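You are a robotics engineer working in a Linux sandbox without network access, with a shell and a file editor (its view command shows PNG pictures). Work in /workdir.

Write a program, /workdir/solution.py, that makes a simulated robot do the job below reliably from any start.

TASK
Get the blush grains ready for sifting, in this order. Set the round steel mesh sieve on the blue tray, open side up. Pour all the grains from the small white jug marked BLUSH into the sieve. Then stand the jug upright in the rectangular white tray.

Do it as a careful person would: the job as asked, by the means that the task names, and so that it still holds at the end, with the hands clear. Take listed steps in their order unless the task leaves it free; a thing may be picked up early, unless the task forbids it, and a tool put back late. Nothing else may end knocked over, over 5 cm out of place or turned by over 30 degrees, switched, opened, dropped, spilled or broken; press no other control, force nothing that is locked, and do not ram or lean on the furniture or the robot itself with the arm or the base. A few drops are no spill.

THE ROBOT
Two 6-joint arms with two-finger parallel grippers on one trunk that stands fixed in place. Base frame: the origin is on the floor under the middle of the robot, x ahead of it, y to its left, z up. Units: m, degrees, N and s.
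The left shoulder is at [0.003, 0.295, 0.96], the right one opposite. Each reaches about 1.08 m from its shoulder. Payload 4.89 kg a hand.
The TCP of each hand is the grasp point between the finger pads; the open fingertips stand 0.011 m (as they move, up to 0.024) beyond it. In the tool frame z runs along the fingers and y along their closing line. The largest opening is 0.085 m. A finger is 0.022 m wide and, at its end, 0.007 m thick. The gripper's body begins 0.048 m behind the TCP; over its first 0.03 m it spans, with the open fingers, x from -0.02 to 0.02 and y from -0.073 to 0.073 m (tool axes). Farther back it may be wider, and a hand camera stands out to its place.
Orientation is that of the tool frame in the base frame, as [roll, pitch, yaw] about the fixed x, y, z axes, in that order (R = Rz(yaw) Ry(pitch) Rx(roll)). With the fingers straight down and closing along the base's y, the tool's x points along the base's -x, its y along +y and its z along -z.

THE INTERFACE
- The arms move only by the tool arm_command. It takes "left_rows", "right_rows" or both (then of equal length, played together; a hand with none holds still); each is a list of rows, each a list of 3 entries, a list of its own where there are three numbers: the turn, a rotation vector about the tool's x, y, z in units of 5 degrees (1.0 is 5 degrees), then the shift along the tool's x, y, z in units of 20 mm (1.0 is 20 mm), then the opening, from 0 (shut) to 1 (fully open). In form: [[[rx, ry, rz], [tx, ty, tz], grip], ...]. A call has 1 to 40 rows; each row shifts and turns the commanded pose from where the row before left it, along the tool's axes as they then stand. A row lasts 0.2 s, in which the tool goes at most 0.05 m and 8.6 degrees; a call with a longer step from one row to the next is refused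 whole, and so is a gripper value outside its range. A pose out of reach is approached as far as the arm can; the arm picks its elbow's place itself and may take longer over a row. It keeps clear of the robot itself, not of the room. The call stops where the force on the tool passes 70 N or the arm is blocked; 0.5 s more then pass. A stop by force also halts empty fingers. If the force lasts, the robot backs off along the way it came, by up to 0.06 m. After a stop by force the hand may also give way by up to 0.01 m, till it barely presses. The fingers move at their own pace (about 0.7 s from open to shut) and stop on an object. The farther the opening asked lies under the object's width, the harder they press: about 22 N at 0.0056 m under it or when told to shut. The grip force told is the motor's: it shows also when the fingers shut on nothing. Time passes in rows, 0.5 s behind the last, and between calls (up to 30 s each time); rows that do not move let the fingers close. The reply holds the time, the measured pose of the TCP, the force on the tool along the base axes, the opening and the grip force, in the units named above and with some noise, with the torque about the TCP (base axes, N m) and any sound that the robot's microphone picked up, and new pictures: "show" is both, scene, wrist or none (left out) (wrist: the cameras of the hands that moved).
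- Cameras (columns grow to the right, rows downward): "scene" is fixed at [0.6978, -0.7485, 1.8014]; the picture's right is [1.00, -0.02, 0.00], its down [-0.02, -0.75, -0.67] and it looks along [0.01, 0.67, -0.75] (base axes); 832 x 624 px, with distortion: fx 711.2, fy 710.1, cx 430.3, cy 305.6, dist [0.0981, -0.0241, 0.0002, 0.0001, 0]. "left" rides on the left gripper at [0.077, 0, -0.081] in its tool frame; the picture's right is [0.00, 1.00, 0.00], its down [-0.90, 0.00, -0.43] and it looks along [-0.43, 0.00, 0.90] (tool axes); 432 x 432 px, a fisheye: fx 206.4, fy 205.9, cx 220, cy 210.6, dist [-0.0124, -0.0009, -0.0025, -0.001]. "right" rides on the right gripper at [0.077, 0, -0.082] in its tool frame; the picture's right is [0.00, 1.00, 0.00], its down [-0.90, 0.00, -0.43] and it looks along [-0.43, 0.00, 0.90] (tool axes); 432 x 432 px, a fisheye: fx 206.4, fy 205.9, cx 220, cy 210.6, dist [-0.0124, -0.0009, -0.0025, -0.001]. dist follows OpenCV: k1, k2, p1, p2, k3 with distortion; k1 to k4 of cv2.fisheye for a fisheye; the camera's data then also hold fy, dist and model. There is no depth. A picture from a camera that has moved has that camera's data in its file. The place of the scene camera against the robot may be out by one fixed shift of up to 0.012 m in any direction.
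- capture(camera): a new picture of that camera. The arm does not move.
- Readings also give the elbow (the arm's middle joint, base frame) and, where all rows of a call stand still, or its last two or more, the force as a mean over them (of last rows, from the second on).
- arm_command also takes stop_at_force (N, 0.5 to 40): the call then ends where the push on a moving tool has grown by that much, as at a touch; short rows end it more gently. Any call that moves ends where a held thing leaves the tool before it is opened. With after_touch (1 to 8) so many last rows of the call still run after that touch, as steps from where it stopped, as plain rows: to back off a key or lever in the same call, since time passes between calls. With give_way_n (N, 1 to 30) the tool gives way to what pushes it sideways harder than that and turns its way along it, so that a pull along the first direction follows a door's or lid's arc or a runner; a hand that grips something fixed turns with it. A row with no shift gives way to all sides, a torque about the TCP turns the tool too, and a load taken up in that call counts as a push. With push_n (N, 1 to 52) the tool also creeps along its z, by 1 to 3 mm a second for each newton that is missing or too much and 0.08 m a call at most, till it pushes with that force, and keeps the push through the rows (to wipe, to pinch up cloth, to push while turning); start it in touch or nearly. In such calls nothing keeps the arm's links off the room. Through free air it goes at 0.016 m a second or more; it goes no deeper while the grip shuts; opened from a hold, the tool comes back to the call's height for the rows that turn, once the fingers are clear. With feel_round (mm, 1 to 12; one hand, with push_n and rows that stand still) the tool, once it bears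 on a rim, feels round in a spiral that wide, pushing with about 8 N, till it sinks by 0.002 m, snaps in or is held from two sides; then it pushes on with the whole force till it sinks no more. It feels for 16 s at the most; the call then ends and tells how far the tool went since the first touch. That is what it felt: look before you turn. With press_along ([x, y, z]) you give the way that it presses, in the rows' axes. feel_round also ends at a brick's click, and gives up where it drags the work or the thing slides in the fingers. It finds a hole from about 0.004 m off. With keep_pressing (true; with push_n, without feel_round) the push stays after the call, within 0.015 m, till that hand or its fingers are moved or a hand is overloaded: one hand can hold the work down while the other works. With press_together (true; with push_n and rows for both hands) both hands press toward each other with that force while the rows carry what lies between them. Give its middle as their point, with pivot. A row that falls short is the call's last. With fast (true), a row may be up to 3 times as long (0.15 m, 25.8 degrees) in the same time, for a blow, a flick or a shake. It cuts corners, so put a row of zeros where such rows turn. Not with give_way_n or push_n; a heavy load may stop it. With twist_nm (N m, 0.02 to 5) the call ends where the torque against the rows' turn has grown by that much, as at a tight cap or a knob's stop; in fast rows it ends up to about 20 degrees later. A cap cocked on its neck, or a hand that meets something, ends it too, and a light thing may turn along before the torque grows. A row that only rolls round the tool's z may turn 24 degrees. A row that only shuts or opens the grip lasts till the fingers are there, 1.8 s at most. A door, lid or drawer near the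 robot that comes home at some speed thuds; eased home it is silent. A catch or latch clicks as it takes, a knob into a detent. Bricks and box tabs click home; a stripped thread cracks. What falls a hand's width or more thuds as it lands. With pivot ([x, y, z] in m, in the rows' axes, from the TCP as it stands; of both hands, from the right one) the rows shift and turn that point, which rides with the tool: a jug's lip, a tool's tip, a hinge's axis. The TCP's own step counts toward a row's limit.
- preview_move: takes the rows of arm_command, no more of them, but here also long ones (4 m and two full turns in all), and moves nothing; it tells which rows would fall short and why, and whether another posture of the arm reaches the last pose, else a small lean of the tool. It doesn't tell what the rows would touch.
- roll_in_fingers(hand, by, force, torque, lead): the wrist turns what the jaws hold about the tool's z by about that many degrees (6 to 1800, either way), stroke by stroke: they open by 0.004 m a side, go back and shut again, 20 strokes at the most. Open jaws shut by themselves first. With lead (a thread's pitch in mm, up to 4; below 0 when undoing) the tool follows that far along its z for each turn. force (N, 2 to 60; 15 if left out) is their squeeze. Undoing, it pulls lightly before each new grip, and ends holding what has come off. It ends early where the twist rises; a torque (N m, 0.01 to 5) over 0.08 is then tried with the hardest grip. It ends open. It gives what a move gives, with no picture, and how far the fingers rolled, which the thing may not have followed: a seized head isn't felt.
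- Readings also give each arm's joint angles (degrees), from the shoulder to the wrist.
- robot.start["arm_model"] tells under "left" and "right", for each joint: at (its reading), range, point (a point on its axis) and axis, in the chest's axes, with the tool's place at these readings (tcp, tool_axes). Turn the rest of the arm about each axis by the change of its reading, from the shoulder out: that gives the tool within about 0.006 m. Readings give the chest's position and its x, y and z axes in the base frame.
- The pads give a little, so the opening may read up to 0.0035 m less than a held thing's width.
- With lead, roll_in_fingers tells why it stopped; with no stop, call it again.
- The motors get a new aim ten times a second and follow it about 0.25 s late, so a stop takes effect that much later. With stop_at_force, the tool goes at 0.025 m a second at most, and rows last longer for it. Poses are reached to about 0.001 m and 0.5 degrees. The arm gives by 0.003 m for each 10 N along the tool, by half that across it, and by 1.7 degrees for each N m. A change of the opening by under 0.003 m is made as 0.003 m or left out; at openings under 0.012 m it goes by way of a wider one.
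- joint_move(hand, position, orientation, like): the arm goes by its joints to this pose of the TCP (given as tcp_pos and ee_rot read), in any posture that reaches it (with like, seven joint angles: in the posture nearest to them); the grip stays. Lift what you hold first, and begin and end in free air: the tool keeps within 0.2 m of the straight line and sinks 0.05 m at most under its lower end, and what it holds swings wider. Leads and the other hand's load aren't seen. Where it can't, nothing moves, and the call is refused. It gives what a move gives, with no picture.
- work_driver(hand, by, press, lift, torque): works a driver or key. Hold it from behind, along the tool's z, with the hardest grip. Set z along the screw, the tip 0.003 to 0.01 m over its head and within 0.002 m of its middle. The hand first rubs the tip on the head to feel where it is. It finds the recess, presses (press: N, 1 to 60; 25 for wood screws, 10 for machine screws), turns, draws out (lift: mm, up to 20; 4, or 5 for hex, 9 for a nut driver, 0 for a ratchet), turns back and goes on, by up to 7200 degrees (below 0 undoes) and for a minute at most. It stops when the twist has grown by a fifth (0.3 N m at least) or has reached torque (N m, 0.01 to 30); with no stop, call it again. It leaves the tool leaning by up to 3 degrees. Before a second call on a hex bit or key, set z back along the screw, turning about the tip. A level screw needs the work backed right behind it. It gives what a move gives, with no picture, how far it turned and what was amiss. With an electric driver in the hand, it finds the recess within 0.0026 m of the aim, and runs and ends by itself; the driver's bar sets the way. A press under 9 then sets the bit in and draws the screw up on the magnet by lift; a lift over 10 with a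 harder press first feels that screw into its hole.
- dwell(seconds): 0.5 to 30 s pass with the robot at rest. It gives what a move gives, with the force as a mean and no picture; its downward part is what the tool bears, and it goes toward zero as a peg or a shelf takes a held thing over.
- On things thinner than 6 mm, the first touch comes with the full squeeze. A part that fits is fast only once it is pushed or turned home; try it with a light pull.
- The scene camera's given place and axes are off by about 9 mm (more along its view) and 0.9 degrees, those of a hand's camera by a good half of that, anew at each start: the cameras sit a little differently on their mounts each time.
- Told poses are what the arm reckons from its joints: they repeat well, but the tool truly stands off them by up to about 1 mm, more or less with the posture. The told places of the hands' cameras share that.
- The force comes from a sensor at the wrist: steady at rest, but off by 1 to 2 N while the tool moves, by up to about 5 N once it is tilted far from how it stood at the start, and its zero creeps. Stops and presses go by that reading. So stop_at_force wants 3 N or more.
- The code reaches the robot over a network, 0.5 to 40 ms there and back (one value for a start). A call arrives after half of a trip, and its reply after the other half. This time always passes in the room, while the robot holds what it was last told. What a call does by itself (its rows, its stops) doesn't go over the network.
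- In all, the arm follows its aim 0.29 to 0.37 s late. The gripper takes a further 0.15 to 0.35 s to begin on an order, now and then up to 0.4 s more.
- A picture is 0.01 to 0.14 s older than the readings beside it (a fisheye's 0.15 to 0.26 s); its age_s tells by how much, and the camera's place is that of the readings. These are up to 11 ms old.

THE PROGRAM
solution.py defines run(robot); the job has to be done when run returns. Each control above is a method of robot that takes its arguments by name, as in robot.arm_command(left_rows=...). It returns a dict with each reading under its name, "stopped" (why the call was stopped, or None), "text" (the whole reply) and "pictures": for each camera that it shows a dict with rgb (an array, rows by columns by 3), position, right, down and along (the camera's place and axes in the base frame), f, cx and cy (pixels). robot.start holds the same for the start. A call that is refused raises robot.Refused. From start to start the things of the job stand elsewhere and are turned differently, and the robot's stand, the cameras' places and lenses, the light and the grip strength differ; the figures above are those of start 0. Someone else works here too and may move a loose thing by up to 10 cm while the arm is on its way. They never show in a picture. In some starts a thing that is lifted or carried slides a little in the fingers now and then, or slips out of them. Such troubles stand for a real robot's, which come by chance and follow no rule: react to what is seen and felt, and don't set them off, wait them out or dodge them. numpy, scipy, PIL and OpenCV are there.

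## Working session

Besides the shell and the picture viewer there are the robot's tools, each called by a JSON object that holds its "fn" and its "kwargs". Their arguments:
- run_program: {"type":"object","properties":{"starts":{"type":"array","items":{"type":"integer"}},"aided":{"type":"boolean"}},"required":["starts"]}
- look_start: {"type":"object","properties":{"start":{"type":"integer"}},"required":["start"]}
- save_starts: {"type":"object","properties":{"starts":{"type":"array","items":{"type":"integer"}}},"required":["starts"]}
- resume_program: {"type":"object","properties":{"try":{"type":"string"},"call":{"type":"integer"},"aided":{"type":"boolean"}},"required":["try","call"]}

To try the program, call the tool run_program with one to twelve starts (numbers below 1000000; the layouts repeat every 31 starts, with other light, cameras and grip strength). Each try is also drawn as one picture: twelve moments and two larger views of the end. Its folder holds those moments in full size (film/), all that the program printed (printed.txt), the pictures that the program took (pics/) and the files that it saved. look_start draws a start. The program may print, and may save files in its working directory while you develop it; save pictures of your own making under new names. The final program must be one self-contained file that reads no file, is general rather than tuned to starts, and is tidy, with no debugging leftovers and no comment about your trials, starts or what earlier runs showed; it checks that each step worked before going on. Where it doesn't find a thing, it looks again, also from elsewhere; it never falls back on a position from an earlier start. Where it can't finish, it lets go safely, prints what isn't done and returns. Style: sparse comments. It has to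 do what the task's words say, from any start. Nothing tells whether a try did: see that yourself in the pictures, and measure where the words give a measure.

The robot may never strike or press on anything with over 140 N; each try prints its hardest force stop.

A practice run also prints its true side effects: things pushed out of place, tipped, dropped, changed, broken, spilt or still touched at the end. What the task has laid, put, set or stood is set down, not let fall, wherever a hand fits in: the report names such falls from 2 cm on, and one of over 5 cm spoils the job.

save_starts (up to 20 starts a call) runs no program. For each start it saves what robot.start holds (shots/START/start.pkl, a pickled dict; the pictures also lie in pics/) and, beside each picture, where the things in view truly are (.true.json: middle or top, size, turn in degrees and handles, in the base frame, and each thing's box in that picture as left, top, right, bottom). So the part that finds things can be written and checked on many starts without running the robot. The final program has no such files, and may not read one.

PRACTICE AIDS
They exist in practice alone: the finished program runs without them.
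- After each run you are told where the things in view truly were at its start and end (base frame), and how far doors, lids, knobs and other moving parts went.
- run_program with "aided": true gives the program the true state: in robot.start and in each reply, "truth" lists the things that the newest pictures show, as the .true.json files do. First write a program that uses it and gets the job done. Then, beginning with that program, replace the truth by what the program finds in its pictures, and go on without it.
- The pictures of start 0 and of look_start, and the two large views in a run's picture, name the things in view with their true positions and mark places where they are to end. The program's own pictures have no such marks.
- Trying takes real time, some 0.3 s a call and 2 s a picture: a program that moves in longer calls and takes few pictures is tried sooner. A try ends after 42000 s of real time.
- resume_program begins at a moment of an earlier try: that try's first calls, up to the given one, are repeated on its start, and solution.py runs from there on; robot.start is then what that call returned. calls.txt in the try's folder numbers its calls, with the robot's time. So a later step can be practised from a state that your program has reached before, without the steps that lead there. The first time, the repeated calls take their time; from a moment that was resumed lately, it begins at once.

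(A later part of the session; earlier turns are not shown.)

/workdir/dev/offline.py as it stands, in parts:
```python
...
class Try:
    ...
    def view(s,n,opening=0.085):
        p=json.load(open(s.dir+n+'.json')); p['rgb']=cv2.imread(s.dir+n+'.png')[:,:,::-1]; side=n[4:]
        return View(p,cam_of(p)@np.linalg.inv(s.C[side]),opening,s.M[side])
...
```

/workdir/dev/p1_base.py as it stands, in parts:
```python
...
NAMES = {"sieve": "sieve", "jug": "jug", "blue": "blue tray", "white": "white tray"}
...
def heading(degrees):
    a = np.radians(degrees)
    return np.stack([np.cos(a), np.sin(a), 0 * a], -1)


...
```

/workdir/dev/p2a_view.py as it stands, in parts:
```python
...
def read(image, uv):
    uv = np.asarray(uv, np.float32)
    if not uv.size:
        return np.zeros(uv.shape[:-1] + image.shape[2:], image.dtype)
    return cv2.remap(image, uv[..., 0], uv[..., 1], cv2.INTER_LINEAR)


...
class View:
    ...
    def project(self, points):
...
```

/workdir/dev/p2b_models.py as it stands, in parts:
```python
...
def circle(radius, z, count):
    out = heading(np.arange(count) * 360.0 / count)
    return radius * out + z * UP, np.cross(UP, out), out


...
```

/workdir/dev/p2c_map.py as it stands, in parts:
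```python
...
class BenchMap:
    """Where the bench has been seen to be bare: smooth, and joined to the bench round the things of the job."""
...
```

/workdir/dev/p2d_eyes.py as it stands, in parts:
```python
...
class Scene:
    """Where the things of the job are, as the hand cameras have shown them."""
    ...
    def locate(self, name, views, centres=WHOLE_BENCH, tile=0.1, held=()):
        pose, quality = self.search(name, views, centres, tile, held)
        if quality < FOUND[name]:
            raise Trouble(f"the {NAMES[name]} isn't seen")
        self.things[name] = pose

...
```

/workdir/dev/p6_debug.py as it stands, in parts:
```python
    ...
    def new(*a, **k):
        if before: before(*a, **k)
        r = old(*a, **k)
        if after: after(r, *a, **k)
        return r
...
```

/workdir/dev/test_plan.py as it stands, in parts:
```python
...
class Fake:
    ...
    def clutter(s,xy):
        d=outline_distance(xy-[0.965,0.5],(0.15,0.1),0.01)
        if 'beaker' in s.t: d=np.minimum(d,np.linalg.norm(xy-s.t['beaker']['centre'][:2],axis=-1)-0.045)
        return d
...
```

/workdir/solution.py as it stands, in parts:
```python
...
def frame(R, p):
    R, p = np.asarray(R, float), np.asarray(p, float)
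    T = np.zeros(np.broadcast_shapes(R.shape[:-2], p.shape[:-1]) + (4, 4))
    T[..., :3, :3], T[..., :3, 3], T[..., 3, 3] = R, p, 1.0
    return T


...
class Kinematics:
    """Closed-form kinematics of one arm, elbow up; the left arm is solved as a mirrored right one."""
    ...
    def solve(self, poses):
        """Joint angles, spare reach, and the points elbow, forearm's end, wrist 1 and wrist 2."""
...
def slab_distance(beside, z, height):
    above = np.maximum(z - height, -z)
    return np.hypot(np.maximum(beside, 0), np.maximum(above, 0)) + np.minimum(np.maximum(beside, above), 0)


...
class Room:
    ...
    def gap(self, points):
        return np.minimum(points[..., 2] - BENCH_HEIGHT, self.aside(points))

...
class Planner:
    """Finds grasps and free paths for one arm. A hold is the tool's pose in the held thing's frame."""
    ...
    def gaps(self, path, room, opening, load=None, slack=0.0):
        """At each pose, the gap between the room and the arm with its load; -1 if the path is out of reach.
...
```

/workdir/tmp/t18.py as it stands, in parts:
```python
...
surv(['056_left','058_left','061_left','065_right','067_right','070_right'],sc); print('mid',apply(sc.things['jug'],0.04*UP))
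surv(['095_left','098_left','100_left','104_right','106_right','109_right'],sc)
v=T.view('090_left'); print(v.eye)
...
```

```bash
cd /workdir; cat dev/p4_body.py
```

```text
# ---------------------------------------------------------------- motion

class Arm:
    """Moves one arm along paths of tool poses, and takes its camera's pictures."""

    def __init__(self, robot, side):
        self.robot, self.side, self.state = robot, side, robot.start
        self.kin = Kinematics(robot.start, side)
        self.aim = FULL_OPENING
        self.mount = (np.eye(4), 0.0)

    @property
    def pose(self):
        R = Rotation.from_euler("xyz", self.state[self.side + "_ee_rot"], degrees=True).as_matrix()
        return frame(R, self.state[self.side + "_tcp_pos"])

    @property
    def opening(self):
        return self.state[self.side + "_opening"]

    def command(self, steps, **options):
        """Plays steps, each a motion of the tool in its own frame. Gives the reason for a stop, or None."""
        turns = Rotation.from_matrix(steps[:, :3, :3]).as_rotvec(degrees=True) / 5
        grip = float(np.clip(self.aim / FULL_OPENING, 0, 1))
        rows = [[turn.tolist(), (shift / 0.02).tolist(), grip] for turn, shift in zip(turns, steps[:, :3, 3])]
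        self.state = self.robot.arm_command(**{self.side + "_rows": rows}, **options)
        return self.state["stopped"]

    def set_opening(self, opening):
        self.aim = opening
        self.command(np.array([np.eye(4)] * 2))

    def wait(self, seconds):
        self.state = self.robot.dwell(seconds=seconds)

    def follow(self, path, step=0.035, turn=6.0, touch=None):
        """Plays a path with gentle starts and stops. With `touch` (N), tells whether a touch ended it."""
        path = np.vstack([self.pose[None], path])
        legs = np.linalg.inv(path[:-1]) @ path[1:]
        cost = np.max([np.linalg.norm(legs[:, :3, 3], axis=1) / step,
                       np.degrees(Rotation.from_matrix(legs[:, :3, :3]).magnitude()) / turn,
                       np.abs(np.diff(self.kin.solve(path)[0], axis=0)).max(1) / 9.0], 0)
        clock = np.append(0, np.cumsum(cost + 1e-6))
        calls = int(np.ceil(clock[-1] / 36))
        share = clock[-1] / calls
        count = int(np.ceil(share)) + 2
        speed = np.minimum(np.minimum(np.arange(count) + 1, count - np.arange(count)), 3.0)
        while speed.max() * share / speed.sum() > 1.2:
            speed = np.insert(speed, len(speed) // 2, speed.max())
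        for k in range(calls):
            marks = sample(path, np.interp(share * (k + np.cumsum(speed) / speed.sum()), clock, np.arange(len(path))))
            steps = np.linalg.inv(np.vstack([self.pose[None], marks[:-1]])) @ marks
            stopped = self.command(steps, **({"stop_at_force": touch} if touch else {}))
            if stopped and touch:
                return True
            if stopped:
                raise Trouble(f"the {self.side} arm {stopped}")
            distance, angle = apart(self.pose, marks[-1])
            if distance > 0.01 or angle > 4:
                raise Trouble(f"the {self.side} arm fell short by {distance:.3f} m and {angle:.0f} degrees")
        return False

    def go(self, pose, **options):
        return self.follow(line(self.pose, pose), **options)

    def look(self):
        picture = self.robot.capture(camera=self.side)["pictures"][self.side]
        if self.mount[1] < 0.85 and self.opening > FULL_OPENING - 0.001:
            self.mount = best([self.mount, find_mount(View(picture, self.pose, self.opening))])
        return View(picture, self.pose, self.opening, self.mount[0])


def need(plan, trouble):
    if plan is None:
        raise Trouble(trouble)
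    return plan


class Hand(Arm):
    """An arm that takes things, pours and sets things down, looking before each step."""

    def __init__(self, robot, side, scene):
        super().__init__(robot, side)
        self.scene, self.plan = scene, Planner(self.kin)
        self.grasp = self.hold = self.taken_hold = None

    @property
    def holding(self):
        return self.grasp is not None and self.opening > self.grasp.narrowest

    def room(self):
        return self.scene.room(self.grasp.thing)

    def travel(self, goal, opening=FULL_OPENING):
        distance, angle = apart(self.pose, goal)
        if distance > 0.002 or angle > 1 or opening != self.aim:
            path = self.plan.travel(self.pose, goal, self.scene.room(), max(opening, self.opening))
            self.aim = opening
            self.follow(need(path, f"the {self.side} arm finds no free way"))

    def park(self):
        self.travel(frame(tool_axes(0), self.kin.shoulder + self.kin.mirror * [0.33, -0.1, 0.25]))

    def withdraw(self):
        """Backs the hand away from what is between its fingers."""
        for goal in (backed(self.pose, APPROACH), moved(self.pose, APPROACH * UP)):
            gaps = self.plan.gaps(line(self.pose, goal), self.scene.room(), self.opening, slack=SLACK)
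            if goal[2, 3] > self.pose[2, 3] + 0.005 and gaps.min() > -0.03:
                self.go(goal, step=0.02)
                return

    def survey(self, shift):
        """Pictures from three places over this arm's side of the bench."""
        views, outward = [], -self.kin.mirror[1]
        for x, y, tilt in LOOKOUTS:
            R = tool_axes(-1.5 * outward * tilt, tilt, tilt > 0)
            self.travel(frame(R, np.array([x, outward * y, BENCH_HEIGHT + 0.34]) + shift - R @ CAMERA_PLACE))
            views.append(self.look())
        return views

    def look_at(self, name):
        """Finds a thing anew from near its last place, and gives the picture."""
        goal = self.plan.viewpoint(self.pose, self.scene.things[name][:3, 3] + 0.04 * UP, self.scene.room())
        self.travel(need(goal, f"the {NAMES[name]} is out of sight"))
        view = self.look()
        self.scene.track(name, view)
        return view

    def refit(self, view):
        """Measures how the held thing sits in the fingers. Tells whether it was seen about as it was taken."""
        name = self.grasp.thing
        pose, quality = fit_in_hand(name, view, self.pose @ np.linalg.inv(self.hold))
        if quality > FOUND_IN_HAND:
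            self.hold = np.linalg.inv(pose) @ self.pose
        self.scene.things[name] = self.pose @ np.linalg.inv(self.hold)
        sag = (self.hold @ np.linalg.inv(self.taken_hold))[2, 3]
        return quality > FOUND_IN_HAND and (self.grasp is not WALL or sag < MOST_SAG)

    def measure(self, *others):
        """Checks that the thing is still well held, and looks where the others are."""
        name, view = self.grasp.thing, self.look()
        if not self.holding:
            raise Trouble(f"the {NAMES[name]} has slipped out")
        if not self.refit(view) and self.grasp is not BODY:  # held across, the jug is mostly hidden
            raise Trouble(f"the {NAMES[name]} has slid far in the fingers")
        for other in others:
            self.scene.track(other, view, held=[name])
        return view

    def grip(self, grasp, choose):
        """Grips a thing; `choose` gives a hold for the place where it is now."""
        name, things = grasp.thing, self.scene.things
        for _ in range(5):
            hold, expected = need(choose(), f"the {NAMES[name]} can't be taken as it is"), things[name]
            self.travel(backed(expected @ hold, APPROACH), grasp.opening)
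            self.scene.track(name, self.look())
            distance, angle = apart(expected, things[name])
            if distance < 0.008 and angle < 7:
                break
        else:
            raise Trouble(f"the {NAMES[name]} isn't where it was")
        self.go(backed(things[name] @ hold, APPROACH - 0.01))
        if self.go(things[name] @ hold, touch=6):
            raise Trouble(f"the fingers met something on their way to the {NAMES[name]}")
        self.set_opening(0.0)
        if not grasp.narrowest < self.opening < grasp.widest:
            self.set_opening(grasp.opening)
            raise Trouble(f"the fingers missed the {NAMES[name]}")
        self.grasp = grasp
        self.hold = self.taken_hold = shut_hold(grasp, hold)
        self.refit(self.look())

    def lift(self):
        self.follow(self.plan.lift(self.grasp, self.pose, self.hold, self.room()), step=0.015)
        self.measure()

    def set_down(self, stands, *base):
        """Carries the held thing to one of `stands()`, which go with the thing `base` if given, and lets it go."""
        name, things = self.grasp.thing, self.scene.things
        for _ in range(4):
            route = self.plan.route(self.grasp, self.pose, self.hold, self.room(), stands())
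            path, stand = need(route, f"no way is free to set the {NAMES[name]} down")
            self.follow(path, 0.022, 4.5)
            expected = [things[other][:3, 3] for other in base]
            self.measure(*base)
            shift = sum((things[other][:3, 3] - was for other, was in zip(base, expected)), np.zeros(3))
            if np.linalg.norm(shift) < 0.01 and self.lower(moved(stand, shift) @ self.hold):
                self.release()
                return self.scene.track(name, self.look())
        raise Trouble(f"the {NAMES[name]} doesn't come to rest in its place")

    def lower(self, goal):
        """Lowers the held thing till it touches. Tells whether it rests at the goal; if not, it is lifted again."""
        start, over, load = self.pose, moved(goal, HOVER * UP), carried(self.grasp.thing, self.hold)
        if self.plan.gaps(line(start, over), self.room(), self.grasp.widest, load, slack=SLACK).min() < 0.002:
            return False
        touched = self.go(over, step=0.015, touch=8) or self.go(moved(goal, -0.012 * UP), step=0.004, touch=4)
        if not self.holding:
            raise Trouble(f"the {NAMES[self.grasp.thing]} has slipped out")
        if touched and self.pose[2, 3] < goal[2, 3] + 0.012:
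            return True
        self.follow(line(self.pose, moved(self.pose, max(over[2, 3] - self.pose[2, 3], 0) * UP), start), 0.015)
        self.measure()
        return False

    def release(self):
        self.wait(0.5)
        self.scene.things[self.grasp.thing] = self.pose @ np.linalg.inv(self.hold)
        self.set_opening(self.grasp.opening)
        self.grasp = None
        self.withdraw()

    def pour(self):
        """Tips the held jug over the sieve, farther each time while grains are left. Tells whether it is empty."""
        path, angles, tip = need(self.plan.pour(self.pose, self.hold, self.room()), "the jug doesn't get to the sieve")
        ready = max(angles[0], 60)
        self.follow(np.vstack([path, tip[angles <= ready]]), 0.02, 4)
        self.measure("sieve")
        for last in POUR_ANGLES:
            if not self.scene.sieve_rests():
                raise Trouble("the sieve no longer rests on the blue tray")
            plan = self.plan.pour(self.pose, self.hold, self.room(), (ready,), last)
            path, _, tip = need(plan, "the jug can't be tipped far enough")
            self.follow(path, 0.015, 3)
            self.follow(tip, 0.01, 2)
            self.wait(2.0)
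            self.follow(tip[::-1], 0.02, 4)
            if not self.scene.grains_in("jug", self.measure()):
                return True
        return False

    def let_go(self):
        """Sets down on the bench what the hand still holds, and takes the hand clear."""
        if self.grasp:
            self.wait(1.5)  # empty fingers shut meanwhile
        if self.holding:
            name = self.grasp.thing
            try:
                self.measure()
                self.set_down(lambda: self.plan.bench_stands(name, self.scene.things[name], self.room()))
            except (Trouble, self.robot.Refused):
                if self.holding:
                    self.go(moved(self.pose, (BENCH_HEIGHT - self.pose[2, 3]) * UP), touch=12)
                    self.release()
        if self.grasp:
            x, y = (self.pose @ np.linalg.inv(self.hold))[:2, 3]
            self.scene.things[self.grasp.thing], self.grasp = upright(x, y, BENCH_HEIGHT, 0), None
        for _ in range(3):
            if self.pose[2, 3] < BENCH_HEIGHT + 0.17:
                self.withdraw()
```

```bash
cd /workdir; cat shots/1090/pics/000_left.true.json | head -c 3500; echo; cat > tmp/t30.py <<'E'
exec(open('/workdir/dev/offline.py').read())
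import os
out=[]
for run,sets in (('038_start1090',[('004_left','006_left','009_left','013_right','016_right','019_right'),('037_left','039_left','042_left','046_right','049_right','052_right')]),):
  T=Try(run)
  for names in sets:
    sc=Scene(); views=[T.view(n) for n in names]
    for n in NAMES: sc.locate(n,views)
    sc.map=BenchMap(views,sc.things)
    print({n:p[:3,3].round(3).tolist() for n,p in sc.things.items()}, sc.map.front, sc.map.clutter(np.array([0.593,0.42])))
    im=np.dstack([(sc.map.distance>0)*200]*3).astype(np.uint8)
    c=((np.array([0.593,0.42])-BenchMap.CORNER)/BenchMap.CELL).astype(int)
    cv2.circle(im,(int(c[1]),int(c[0])),12,(0,0,255),1)
    out.append(im)
cv2.imwrite('tmp/a.png',cv2.resize(np.vstack(out),None,fx=2,fy=2,interpolation=0))
E
python3 tmp/t30.py
```

```text
{"time_s": 0.0, "things": [{"name": "test sieve", "centre": [0.655, -0.313, 0.905], "size": [0.2, 0.2, 0.05], "yaw": 104.0, "tilt": 0, "foot_top_z": [0.88, 0.93], "box": [30, 208, 87, 275]}, {"name": "catch tray", "centre": [0.689, 0.007, 0.905], "size": [0.22, 0.17, 0.05], "yaw": 115.0, "tilt": 0, "foot_top_z": [0.88, 0.93], "box": [95, 214, 200, 300]}, {"name": "blush jug", "centre": [0.628, 0.289, 0.92], "size": [0.115, 0.06, 0.08], "yaw": -86.0, "tilt": 0, "foot_top_z": [0.88, 0.96], "handles": [[0.624, 0.339, 0.924]], "box": [237, 225, 287, 266]}, {"name": "tray", "centre": [0.965, 0.217, 0.9], "size": [0.2, 0.16, 0.04], "yaw": 180.0, "tilt": 0, "foot_top_z": [0.88, 0.92], "box": [199, 298, 256, 339]}, {"name": "beaker", "centre": [0.593, 0.42, 0.925], "size": [0.072, 0.072, 0.09], "yaw": -172.0, "tilt": 0, "foot_top_z": [0.88, 0.97], "box": [296, 209, 338, 254]}]}
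{'sieve': [0.655, -0.314, 0.88], 'jug': [0.628, 0.268, 0.88], 'blue': [0.688, 0.007, 0.88], 'white': [0.964, 0.217, 0.88]} 0.567 -0.037985711369071806
{'sieve': [0.646, -0.308, 0.88], 'jug': [0.628, 0.267, 0.88], 'blue': [0.688, 0.007, 0.88], 'white': [0.964, 0.218, 0.88]} 0.567 -0.03811409973215888
```

View /workdir/tmp/a.png

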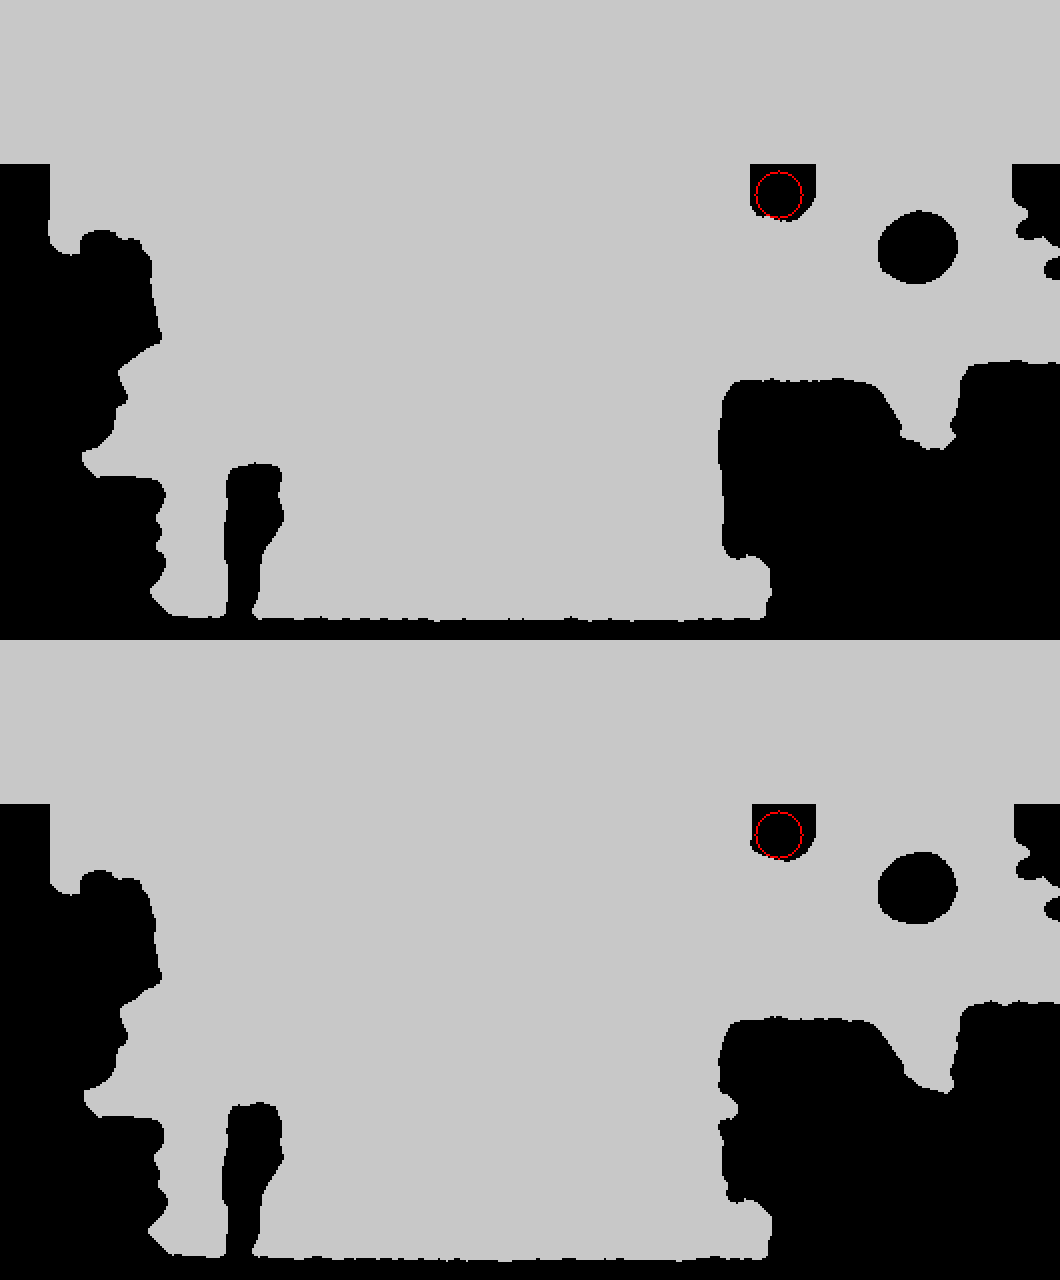

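```bash
cd /workdir; cat > tmp/t31.py <<'E'
exec(open('/workdir/dev/offline.py').read())
T=Try('038_start1090'); out=[]
for n in ('039_left','079_left','084_left','086_left','089_left','095_left','098_left','102_left','104_left','110_left','116_left','129_left'):
    v=T.view(n); im=np.ascontiguousarray(v.rgb[:,:,::-1].astype(np.uint8))
    for z in (0.88,0.97):
        P=np.array([0.593,0.42,z])+0.036*heading(np.arange(0,360,20.0))
        for u in v.project(P): cv2.circle(im,tuple(np.round(u).astype(int).tolist()),1,(0,0,255),-1)
    cv2.putText(im,n,(4,16),0,0.5,(0,255,255),1); out.append(im)
    print(n,v.tool[:3,3].round(3),v.tool[:3,2].round(2))
cv2.imwrite('tmp/a.png',np.vstack([np.hstack(out[i:i+4]) for i in (0,4,8)]))
E
python3 tmp/t31.py
```

```text
039_left [0.756 0.381 1.139] [-0. -0. -1.]
079_left [0.628 0.267 0.998] [-0.  0. -1.]
084_left [0.63  0.268 0.928] [-0.  0. -1.]
086_left [0.629 0.268 0.968] [-0. -0. -1.]
089_left [0.681 0.268 0.97 ] [-0.02 -0.   -1.  ]
095_left [0.683 0.269 0.999] [-0.02 -0.   -1.  ]
098_left [0.578 0.296 0.996] [ 0.62 -0.16 -0.77]
102_left [0.621 0.285 0.942] [ 0.63 -0.16 -0.76]
104_left [0.707 0.285 1.067] [ 0.63 -0.17 -0.76]
110_left [ 0.644 -0.041  1.116] [-0.17 -0.25 -0.95]
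116_left [ 0.643 -0.045  1.12 ] [-0.1  -0.12 -0.99]
129_left [0.624 0.064 1.15 ] [-0. -0. -1.]
```

View /workdir/tmp/a.png

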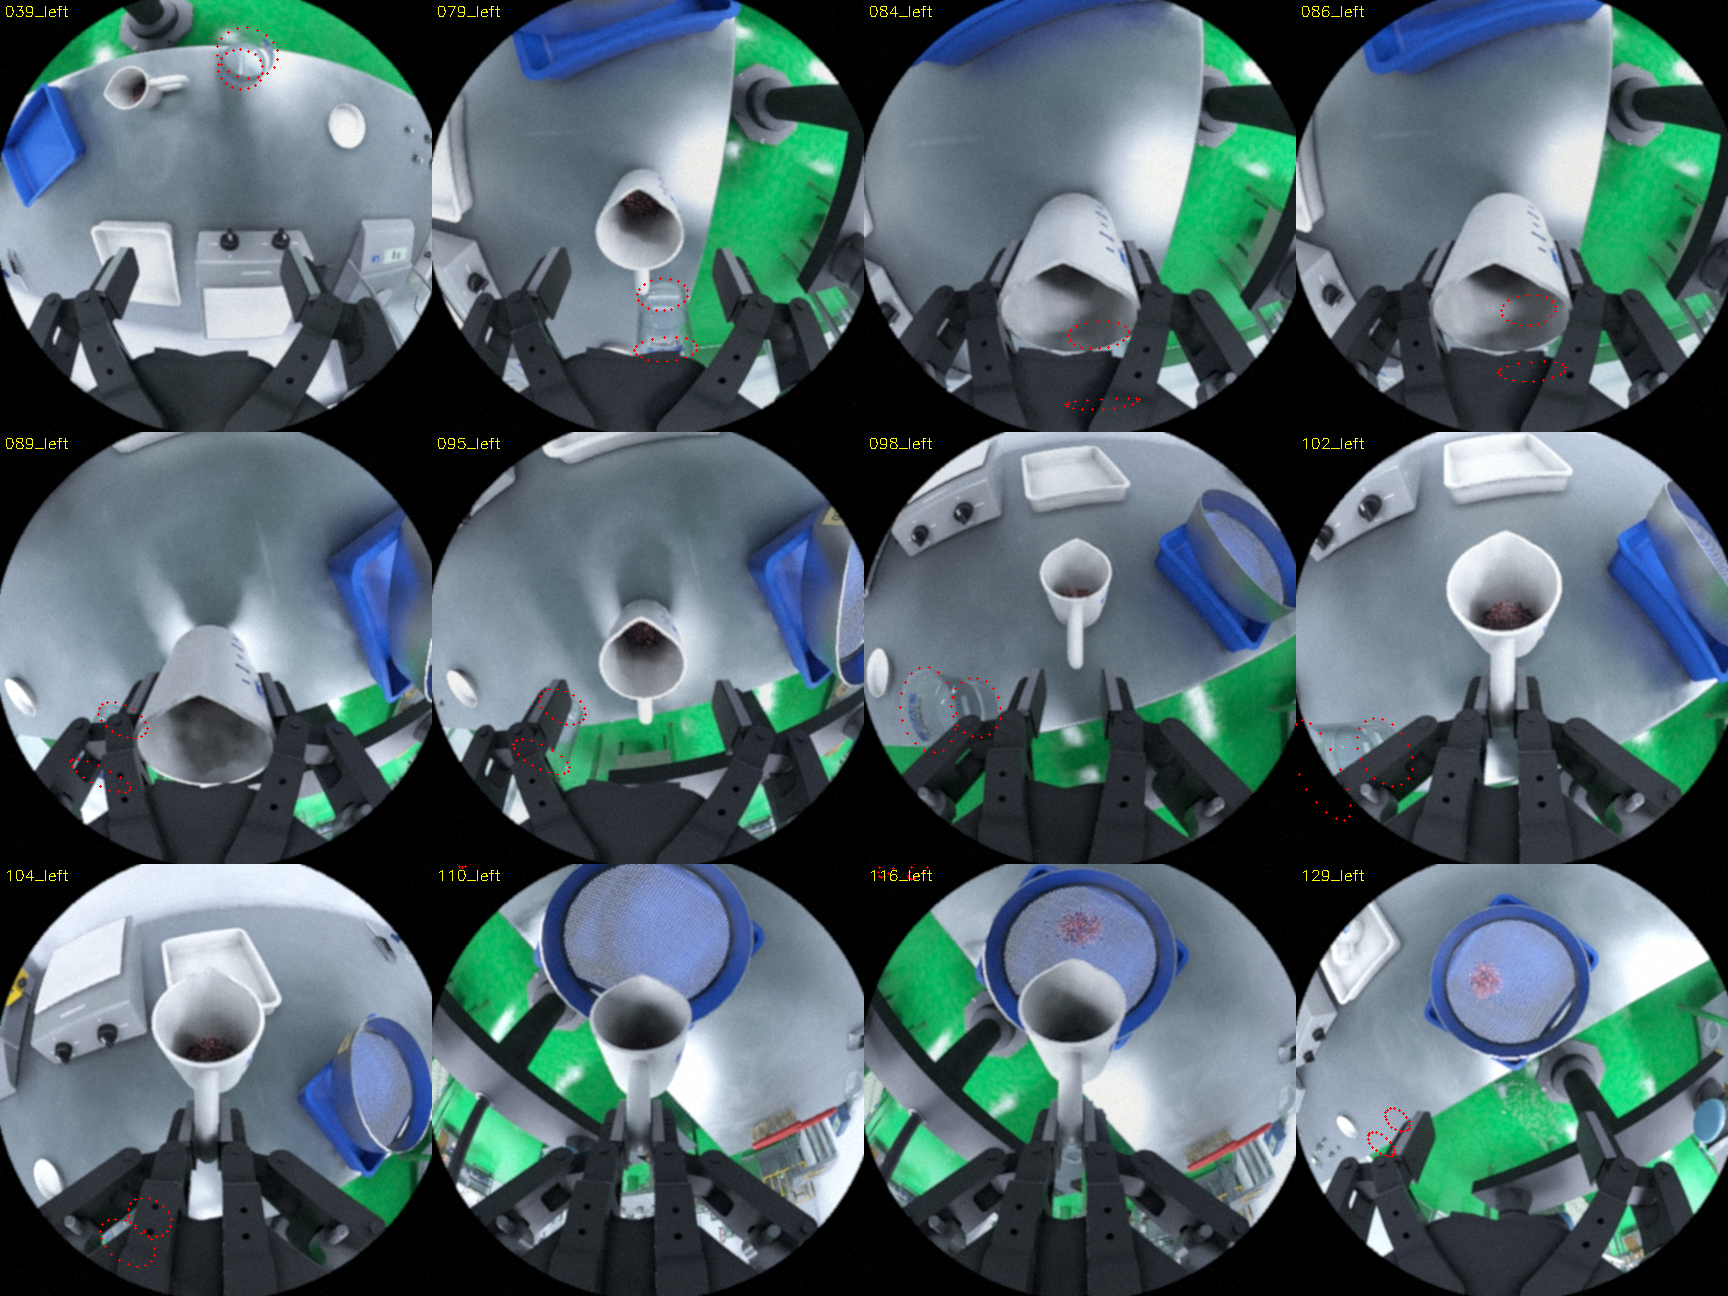

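```bash
cd /workdir; python3 - <<'E'
from PIL import Image
d='runs/038_start1090/film/'
ims=[Image.open(d+n) for n in ('07_144s.png','09_218s.png','10_243s.png','11_276s.png')]
w,h=ims[0].size; print(w,h)
W=Image.new('RGB',(2*w,2*h))
for i,m in enumerate(ims): W.paste(m,((i%2)*w,(i//2)*h))
W.save('tmp/a.png')
E
cat runs/038_start1090/pics/000_scene.json; ls dev; cat dev/build.sh
```

```text
640 400
{"position": [0.7048, 0.779, 1.577], "right": [-0.9996, 0.0286, 0.0], "down": [0.016, 0.5588, -0.8292], "along": [-0.0237, -0.8288, -0.559], "f": 650.6, "cx": 430.3, "cy": 305.6, "fy": 649.6, "dist": [0.0981, -0.0241, 0.0002, 0.0001, 0], "model": "radial", "age_s": 0.042}ba.py
build.sh
core0.py
digest.py
dims.py
ends.py
explore1.py
explore2.py
explore3.py
explore4.py
fingers.py
fingers2.py
kin.py
logs.py
offline.py
p1_base.py
p2a_view.py
p2b_models.py
p2c_map.py
p2d_eyes.py
p3_plan.py
p4_body.py
p5_job.py
p6_debug.py
sheet.py
surv.py
test_lying.py
test_plan.py
truthfit.py
util.py
vis.py
#!/bin/bash
cd /workdir/dev
cat p1_base.py p2a_view.py p2b_models.py p2c_map.py p2d_eyes.py p3_plan.py p4_body.py p5_job.py > ../solution.py
[ "$1" = debug ] && cat p6_debug.py >> ../solution.py
cd .. && python3 -c "import solution" && rm -f trace.txt && wc -l solution.py
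```

View /workdir/tmp/a.png

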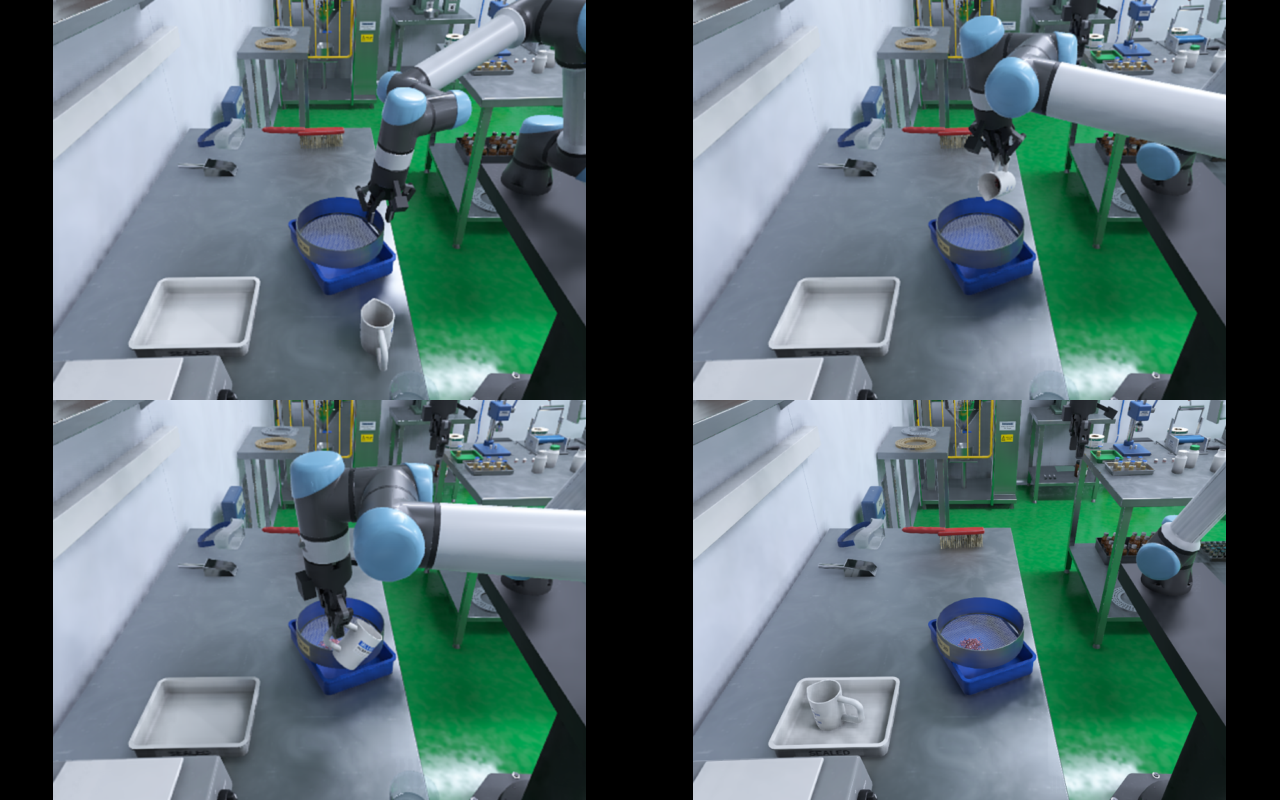

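```bash
cd /workdir; md5sum solution.py old/final_candidate4.py; cat > dev/probe.py <<'E'
def run(robot):
    s = robot.dwell(seconds=0.5)
    for k in s:
        if k.startswith("left") or k in ("t", "stopped"):
            print(k, s[k])
    print(robot.start.get("text"))
    robot.capture(camera="scene")
E
cp dev/probe.py solution.py
```

```text
8ec14c62712706e2bb8b462ad09a382a  solution.py
8ec14c62712706e2bb8b462ad09a382a  old/final_candidate4.py
```

{"fn": "resume_program", "kwargs": {"try": "038_start1090", "call": 96}}

```text
start 1090: the program ran to its end; ended at 258 s after 2 calls; force stops 0; side effects: mix beaker tipped; stir bar on the floor; spilled 119 ml or g; stir bar was pushed out of place; mix beaker was pushed out of place; blush jug is still touched; picture: runs/041_start1090/film.png
truly, at the start (base frame, m): test sieve middle [0.655, -0.313, 0.905], turned 104.0 degrees; catch tray middle [0.689, 0.007, 0.905], turned 115.0 degrees; blush jug middle [0.628, 0.289, 0.92], turned -86.0 degrees; tray middle [0.965, 0.217, 0.9], turned 180.0 degrees; beaker middle [0.593, 0.42, 0.925], turned -172.0 degrees
truly, at the end (base frame, m): test sieve middle [0.689, 0.022, 0.955], turned 116.0 degrees; catch tray middle [0.69, 0.023, 0.905], turned 114.0 degrees; blush jug middle [0.968, 0.218, 0.933], turned -16.0 degrees; tray middle [0.965, 0.217, 0.9], turned 180.0 degrees; stirrer plate stir dial middle [0.874, 0.405, 0.93], turned to 0.0 degrees (shut 0.0, open 180.0); stirrer plate middle [1.015, 0.45, 0.93], turned -90.0 degrees; stirrer plate heat dial middle [0.874, 0.495, 0.93], turned to 270.0 degrees (shut 270.0, open 0.0)
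truly, parts that move: stirrer plate stir dial turns from 0 (shut) to 180 (open) degrees: 0 at the start, 0 to 0 on the way, 0 at the end; stirrer plate heat dial turns from 270 (shut) to 0 (open) degrees: 270 at the start, 270 to 270 on the way, 270 at the end; lab balance side door slides from 0 (shut) to 108 (open) mm: 0 at the start, 0 to 0 on the way, 0 at the end
stopped None
t 257.6
left_tcp_pos [0.9168, 0.233, 0.9471]
left_ee_rot [179.7, -54.8, -16.4]
left_force [1.7, -2.0, 0.0]
left_mean force [1.72, -1.94, -0.09]
left_ft_torque [0.24, 0.21, 0.17]
left_opening 0.0115
left_gripper_force 28.4
left_joint angles [-0.4, 45.9, 0.0, 83.7, 183.1, 76.0, 170.1]
left_elbow [0.3648, 0.4151, 1.2561]
t: 256.6
left_tcp_pos: [0.9171, 0.2333, 0.9471]
left_ee_rot: [179.7, -54.7, -16.4]
left_force: [1.9, -1.5, 0.2]
left_ft_torque: [0.21, 0.25, 0.11]
left_opening: 0.0115
left_gripper_force: 28.8
left_joint angles: [-0.4, 45.9, 0.0, 83.6, 183.0, 76.1, 170.1]
left_elbow: [0.3648, 0.4151, 1.2561]
right_tcp_pos: [0.3893, -0.5195, 1.2084]
right_ee_rot: [-180.0, 0.1, 180.0]
right_force: [0.8, -0.5, -0.4]
right_ft_torque: [0.08, 0.12, -0.02]
right_opening: 0.0848
right_gripper_force: 0.0
right_joint angles: [-39.8, -22.5, 0.0, 98.1, 75.6, 89.9, -39.8]
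right_elbow: [-0.0608, -0.3099, 1.3531]
left joints allow a turn about the tool's z of: [340.0, 0.0]
the left forearm leant on something, up to 86 N
chest position: [0.0001, 0.0001, 0.96]
chest axes: [[1.0, 0.0, -0.0001], [0.0, 1.0, -0.0001], [0.0001, 0.0001, 1.0]]
heard: thud, thud
hardest press of base, trunk or arm so far: 69 N
stops so far: 1
stopped in row 12 (left hand): the arm was blocked; the commanded pose is now the measured one
```

```bash
cd /workdir; cp old/final_candidate4.py solution.py; cat > tmp/t32.py <<'E'
exec(open('/workdir/dev/offline.py').read())
T=Try('038_start1090'); names=('037_left','039_left','042_left','046_right','049_right','052_right')
sc=Scene(); views=[T.view(n) for n in names]
for n in NAMES: sc.locate(n,views)
sc.map=BenchMap(views,sc.things); sc.front=sc.map.front
K=Kinematics(T.start,'left'); L=Planner(K)
print(K.shoulder,K.upper,K.fore,K.offset,K.wrist,K.hand)
print(json.dumps(T.start['arm_model']['left']))
room=sc.room('jug')
for P in (T.view('120_left').tool,frame(Rotation.from_euler('xyz',[179.7,-54.7,-16.4],degrees=True).as_matrix(),[0.9171,0.2333,0.9471]),T.view('127_left').tool):
    q,sp,pts=K.solve(P[None]); print(P[:3,3].round(3),q.round(1),sp,pts.round(3)); print(L.gaps(P[None],room,0.016))
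    elbow,end,w1,w2=pts[0]
    links = [elbow + (end - elbow) * s for s in (0.2, 0.4, 0.55, 0.7, 0.85, 1.0)]
    links += [end + (w1 - end) * s for s in (-0.15, 0.35, 0.7, 1.0)] + [w1 + (w2 - w1) * s for s in (-0.2, 0.5)]
    links=np.array(links); print((room.gap(links)-0.05).round(3))
    d=np.linspace(elbow,end,100); print('axis to beaker',slab_distance(np.linalg.norm(d[:,:2]-[0.593,0.42],axis=1)-0.036,d[:,2]-0.88,0.09).min())
E
python3 tmp/t32.py; ls runs | tail -4; ls runs/041_start1090/pics runs/041_start1090/film
```

```text
[0.06 0.42 0.96] 0.4250321610094469 0.39196730177877864 0.13396370999999999 0.10002187999999998 0.24199996
{"at": [14.16, -8.29, 0.0, 85.68, 77.39, 90.04, 14.12], "range": [[-170.0, 170.0], [-95.0, 112.0], [0.0, 0.0], [2.0, 164.0], [-66.0, 273.0], [-170.0, 170.0], [-175.0, 175.0]], "point": [[0.06, 0.42, 0.0], [0.0262, 0.2862, 0.0], [0.0262, 0.2862, 0.0], [-0.0011, 0.4282, 0.4206], [0.3698, 0.3346, 0.5061], [0.3387, 0.2115, 0.5061], [0.4357, 0.1871, 0.4061]], "axis": [[0.0, 0.0, -1.0], [0.2447, 0.9696, 0.0], [0.0, 0.0, 0.0], [0.2447, 0.9696, 0.0], [-0.2447, -0.9696, 0.0], [0.9696, -0.2447, 0.0], [-0.0002, -0.0008, 1.0]], "slides": [false, false, false, false, false, false, false], "tcp": [0.4357, 0.1872, 0.2641], "tool_axes": [[-1.0, 0.0008, -0.0002], [0.0008, 1.0, 0.0008], [0.0002, 0.0008, -1.0]]}
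[0.915 0.234 1.02 ] [[1.000e-01 3.870e+01 7.620e+01 1.573e+02 7.770e+01 1.683e+02]] [0.1736448] [[[0.326 0.42  1.292]
  [0.681 0.419 1.127]
  [0.681 0.285 1.127]
  [0.755 0.285 1.194]]]
[0.06258694]
[0.261 0.202 0.167 0.141 0.116 0.1   0.09  0.104 0.114 0.131 0.115 0.17 ]
axis to beaker 0.16524417544477088
[0.917 0.233 0.947] [[ -0.4  45.9  83.6 183.   76.1 170.1]] [0.20760825] [[[0.365 0.422 1.256]
  [0.668 0.424 1.007]
  [0.668 0.29  1.007]
  [0.728 0.29  1.087]]]
[-0.00893075]
[ 0.2    0.13   0.084  0.046  0.009 -0.008 -0.009  0.002  0.024  0.053
  0.045  0.085]
axis to beaker 0.05285441793252875
[0.862 0.25  0.987] [[ -1.9  36.4  94.4 184.1  74.9 169.1]] [0.2611343] [[[0.312 0.428 1.302]
  [0.609 0.438 1.046]
  [0.613 0.305 1.046]
  [0.673 0.307 1.127]]]
[0.01128]
[0.266 0.192 0.139 0.09  0.05  0.011 0.011 0.011 0.017 0.04  0.033 0.076]
axis to beaker 0.07627999915855341
039_start1105
039_start1106
039_start1107
041_start1090
runs/041_start1090/film:
00_0s.png
01_22s.png
02_36s.png
03_69s.png
04_93s.png
05_107s.png
06_128s.png
07_144s.png
08_170s.png
09_218s.png
10_243s.png
11_258s.png

runs/041_start1090/pics:
126_scene.json
126_scene.png
```

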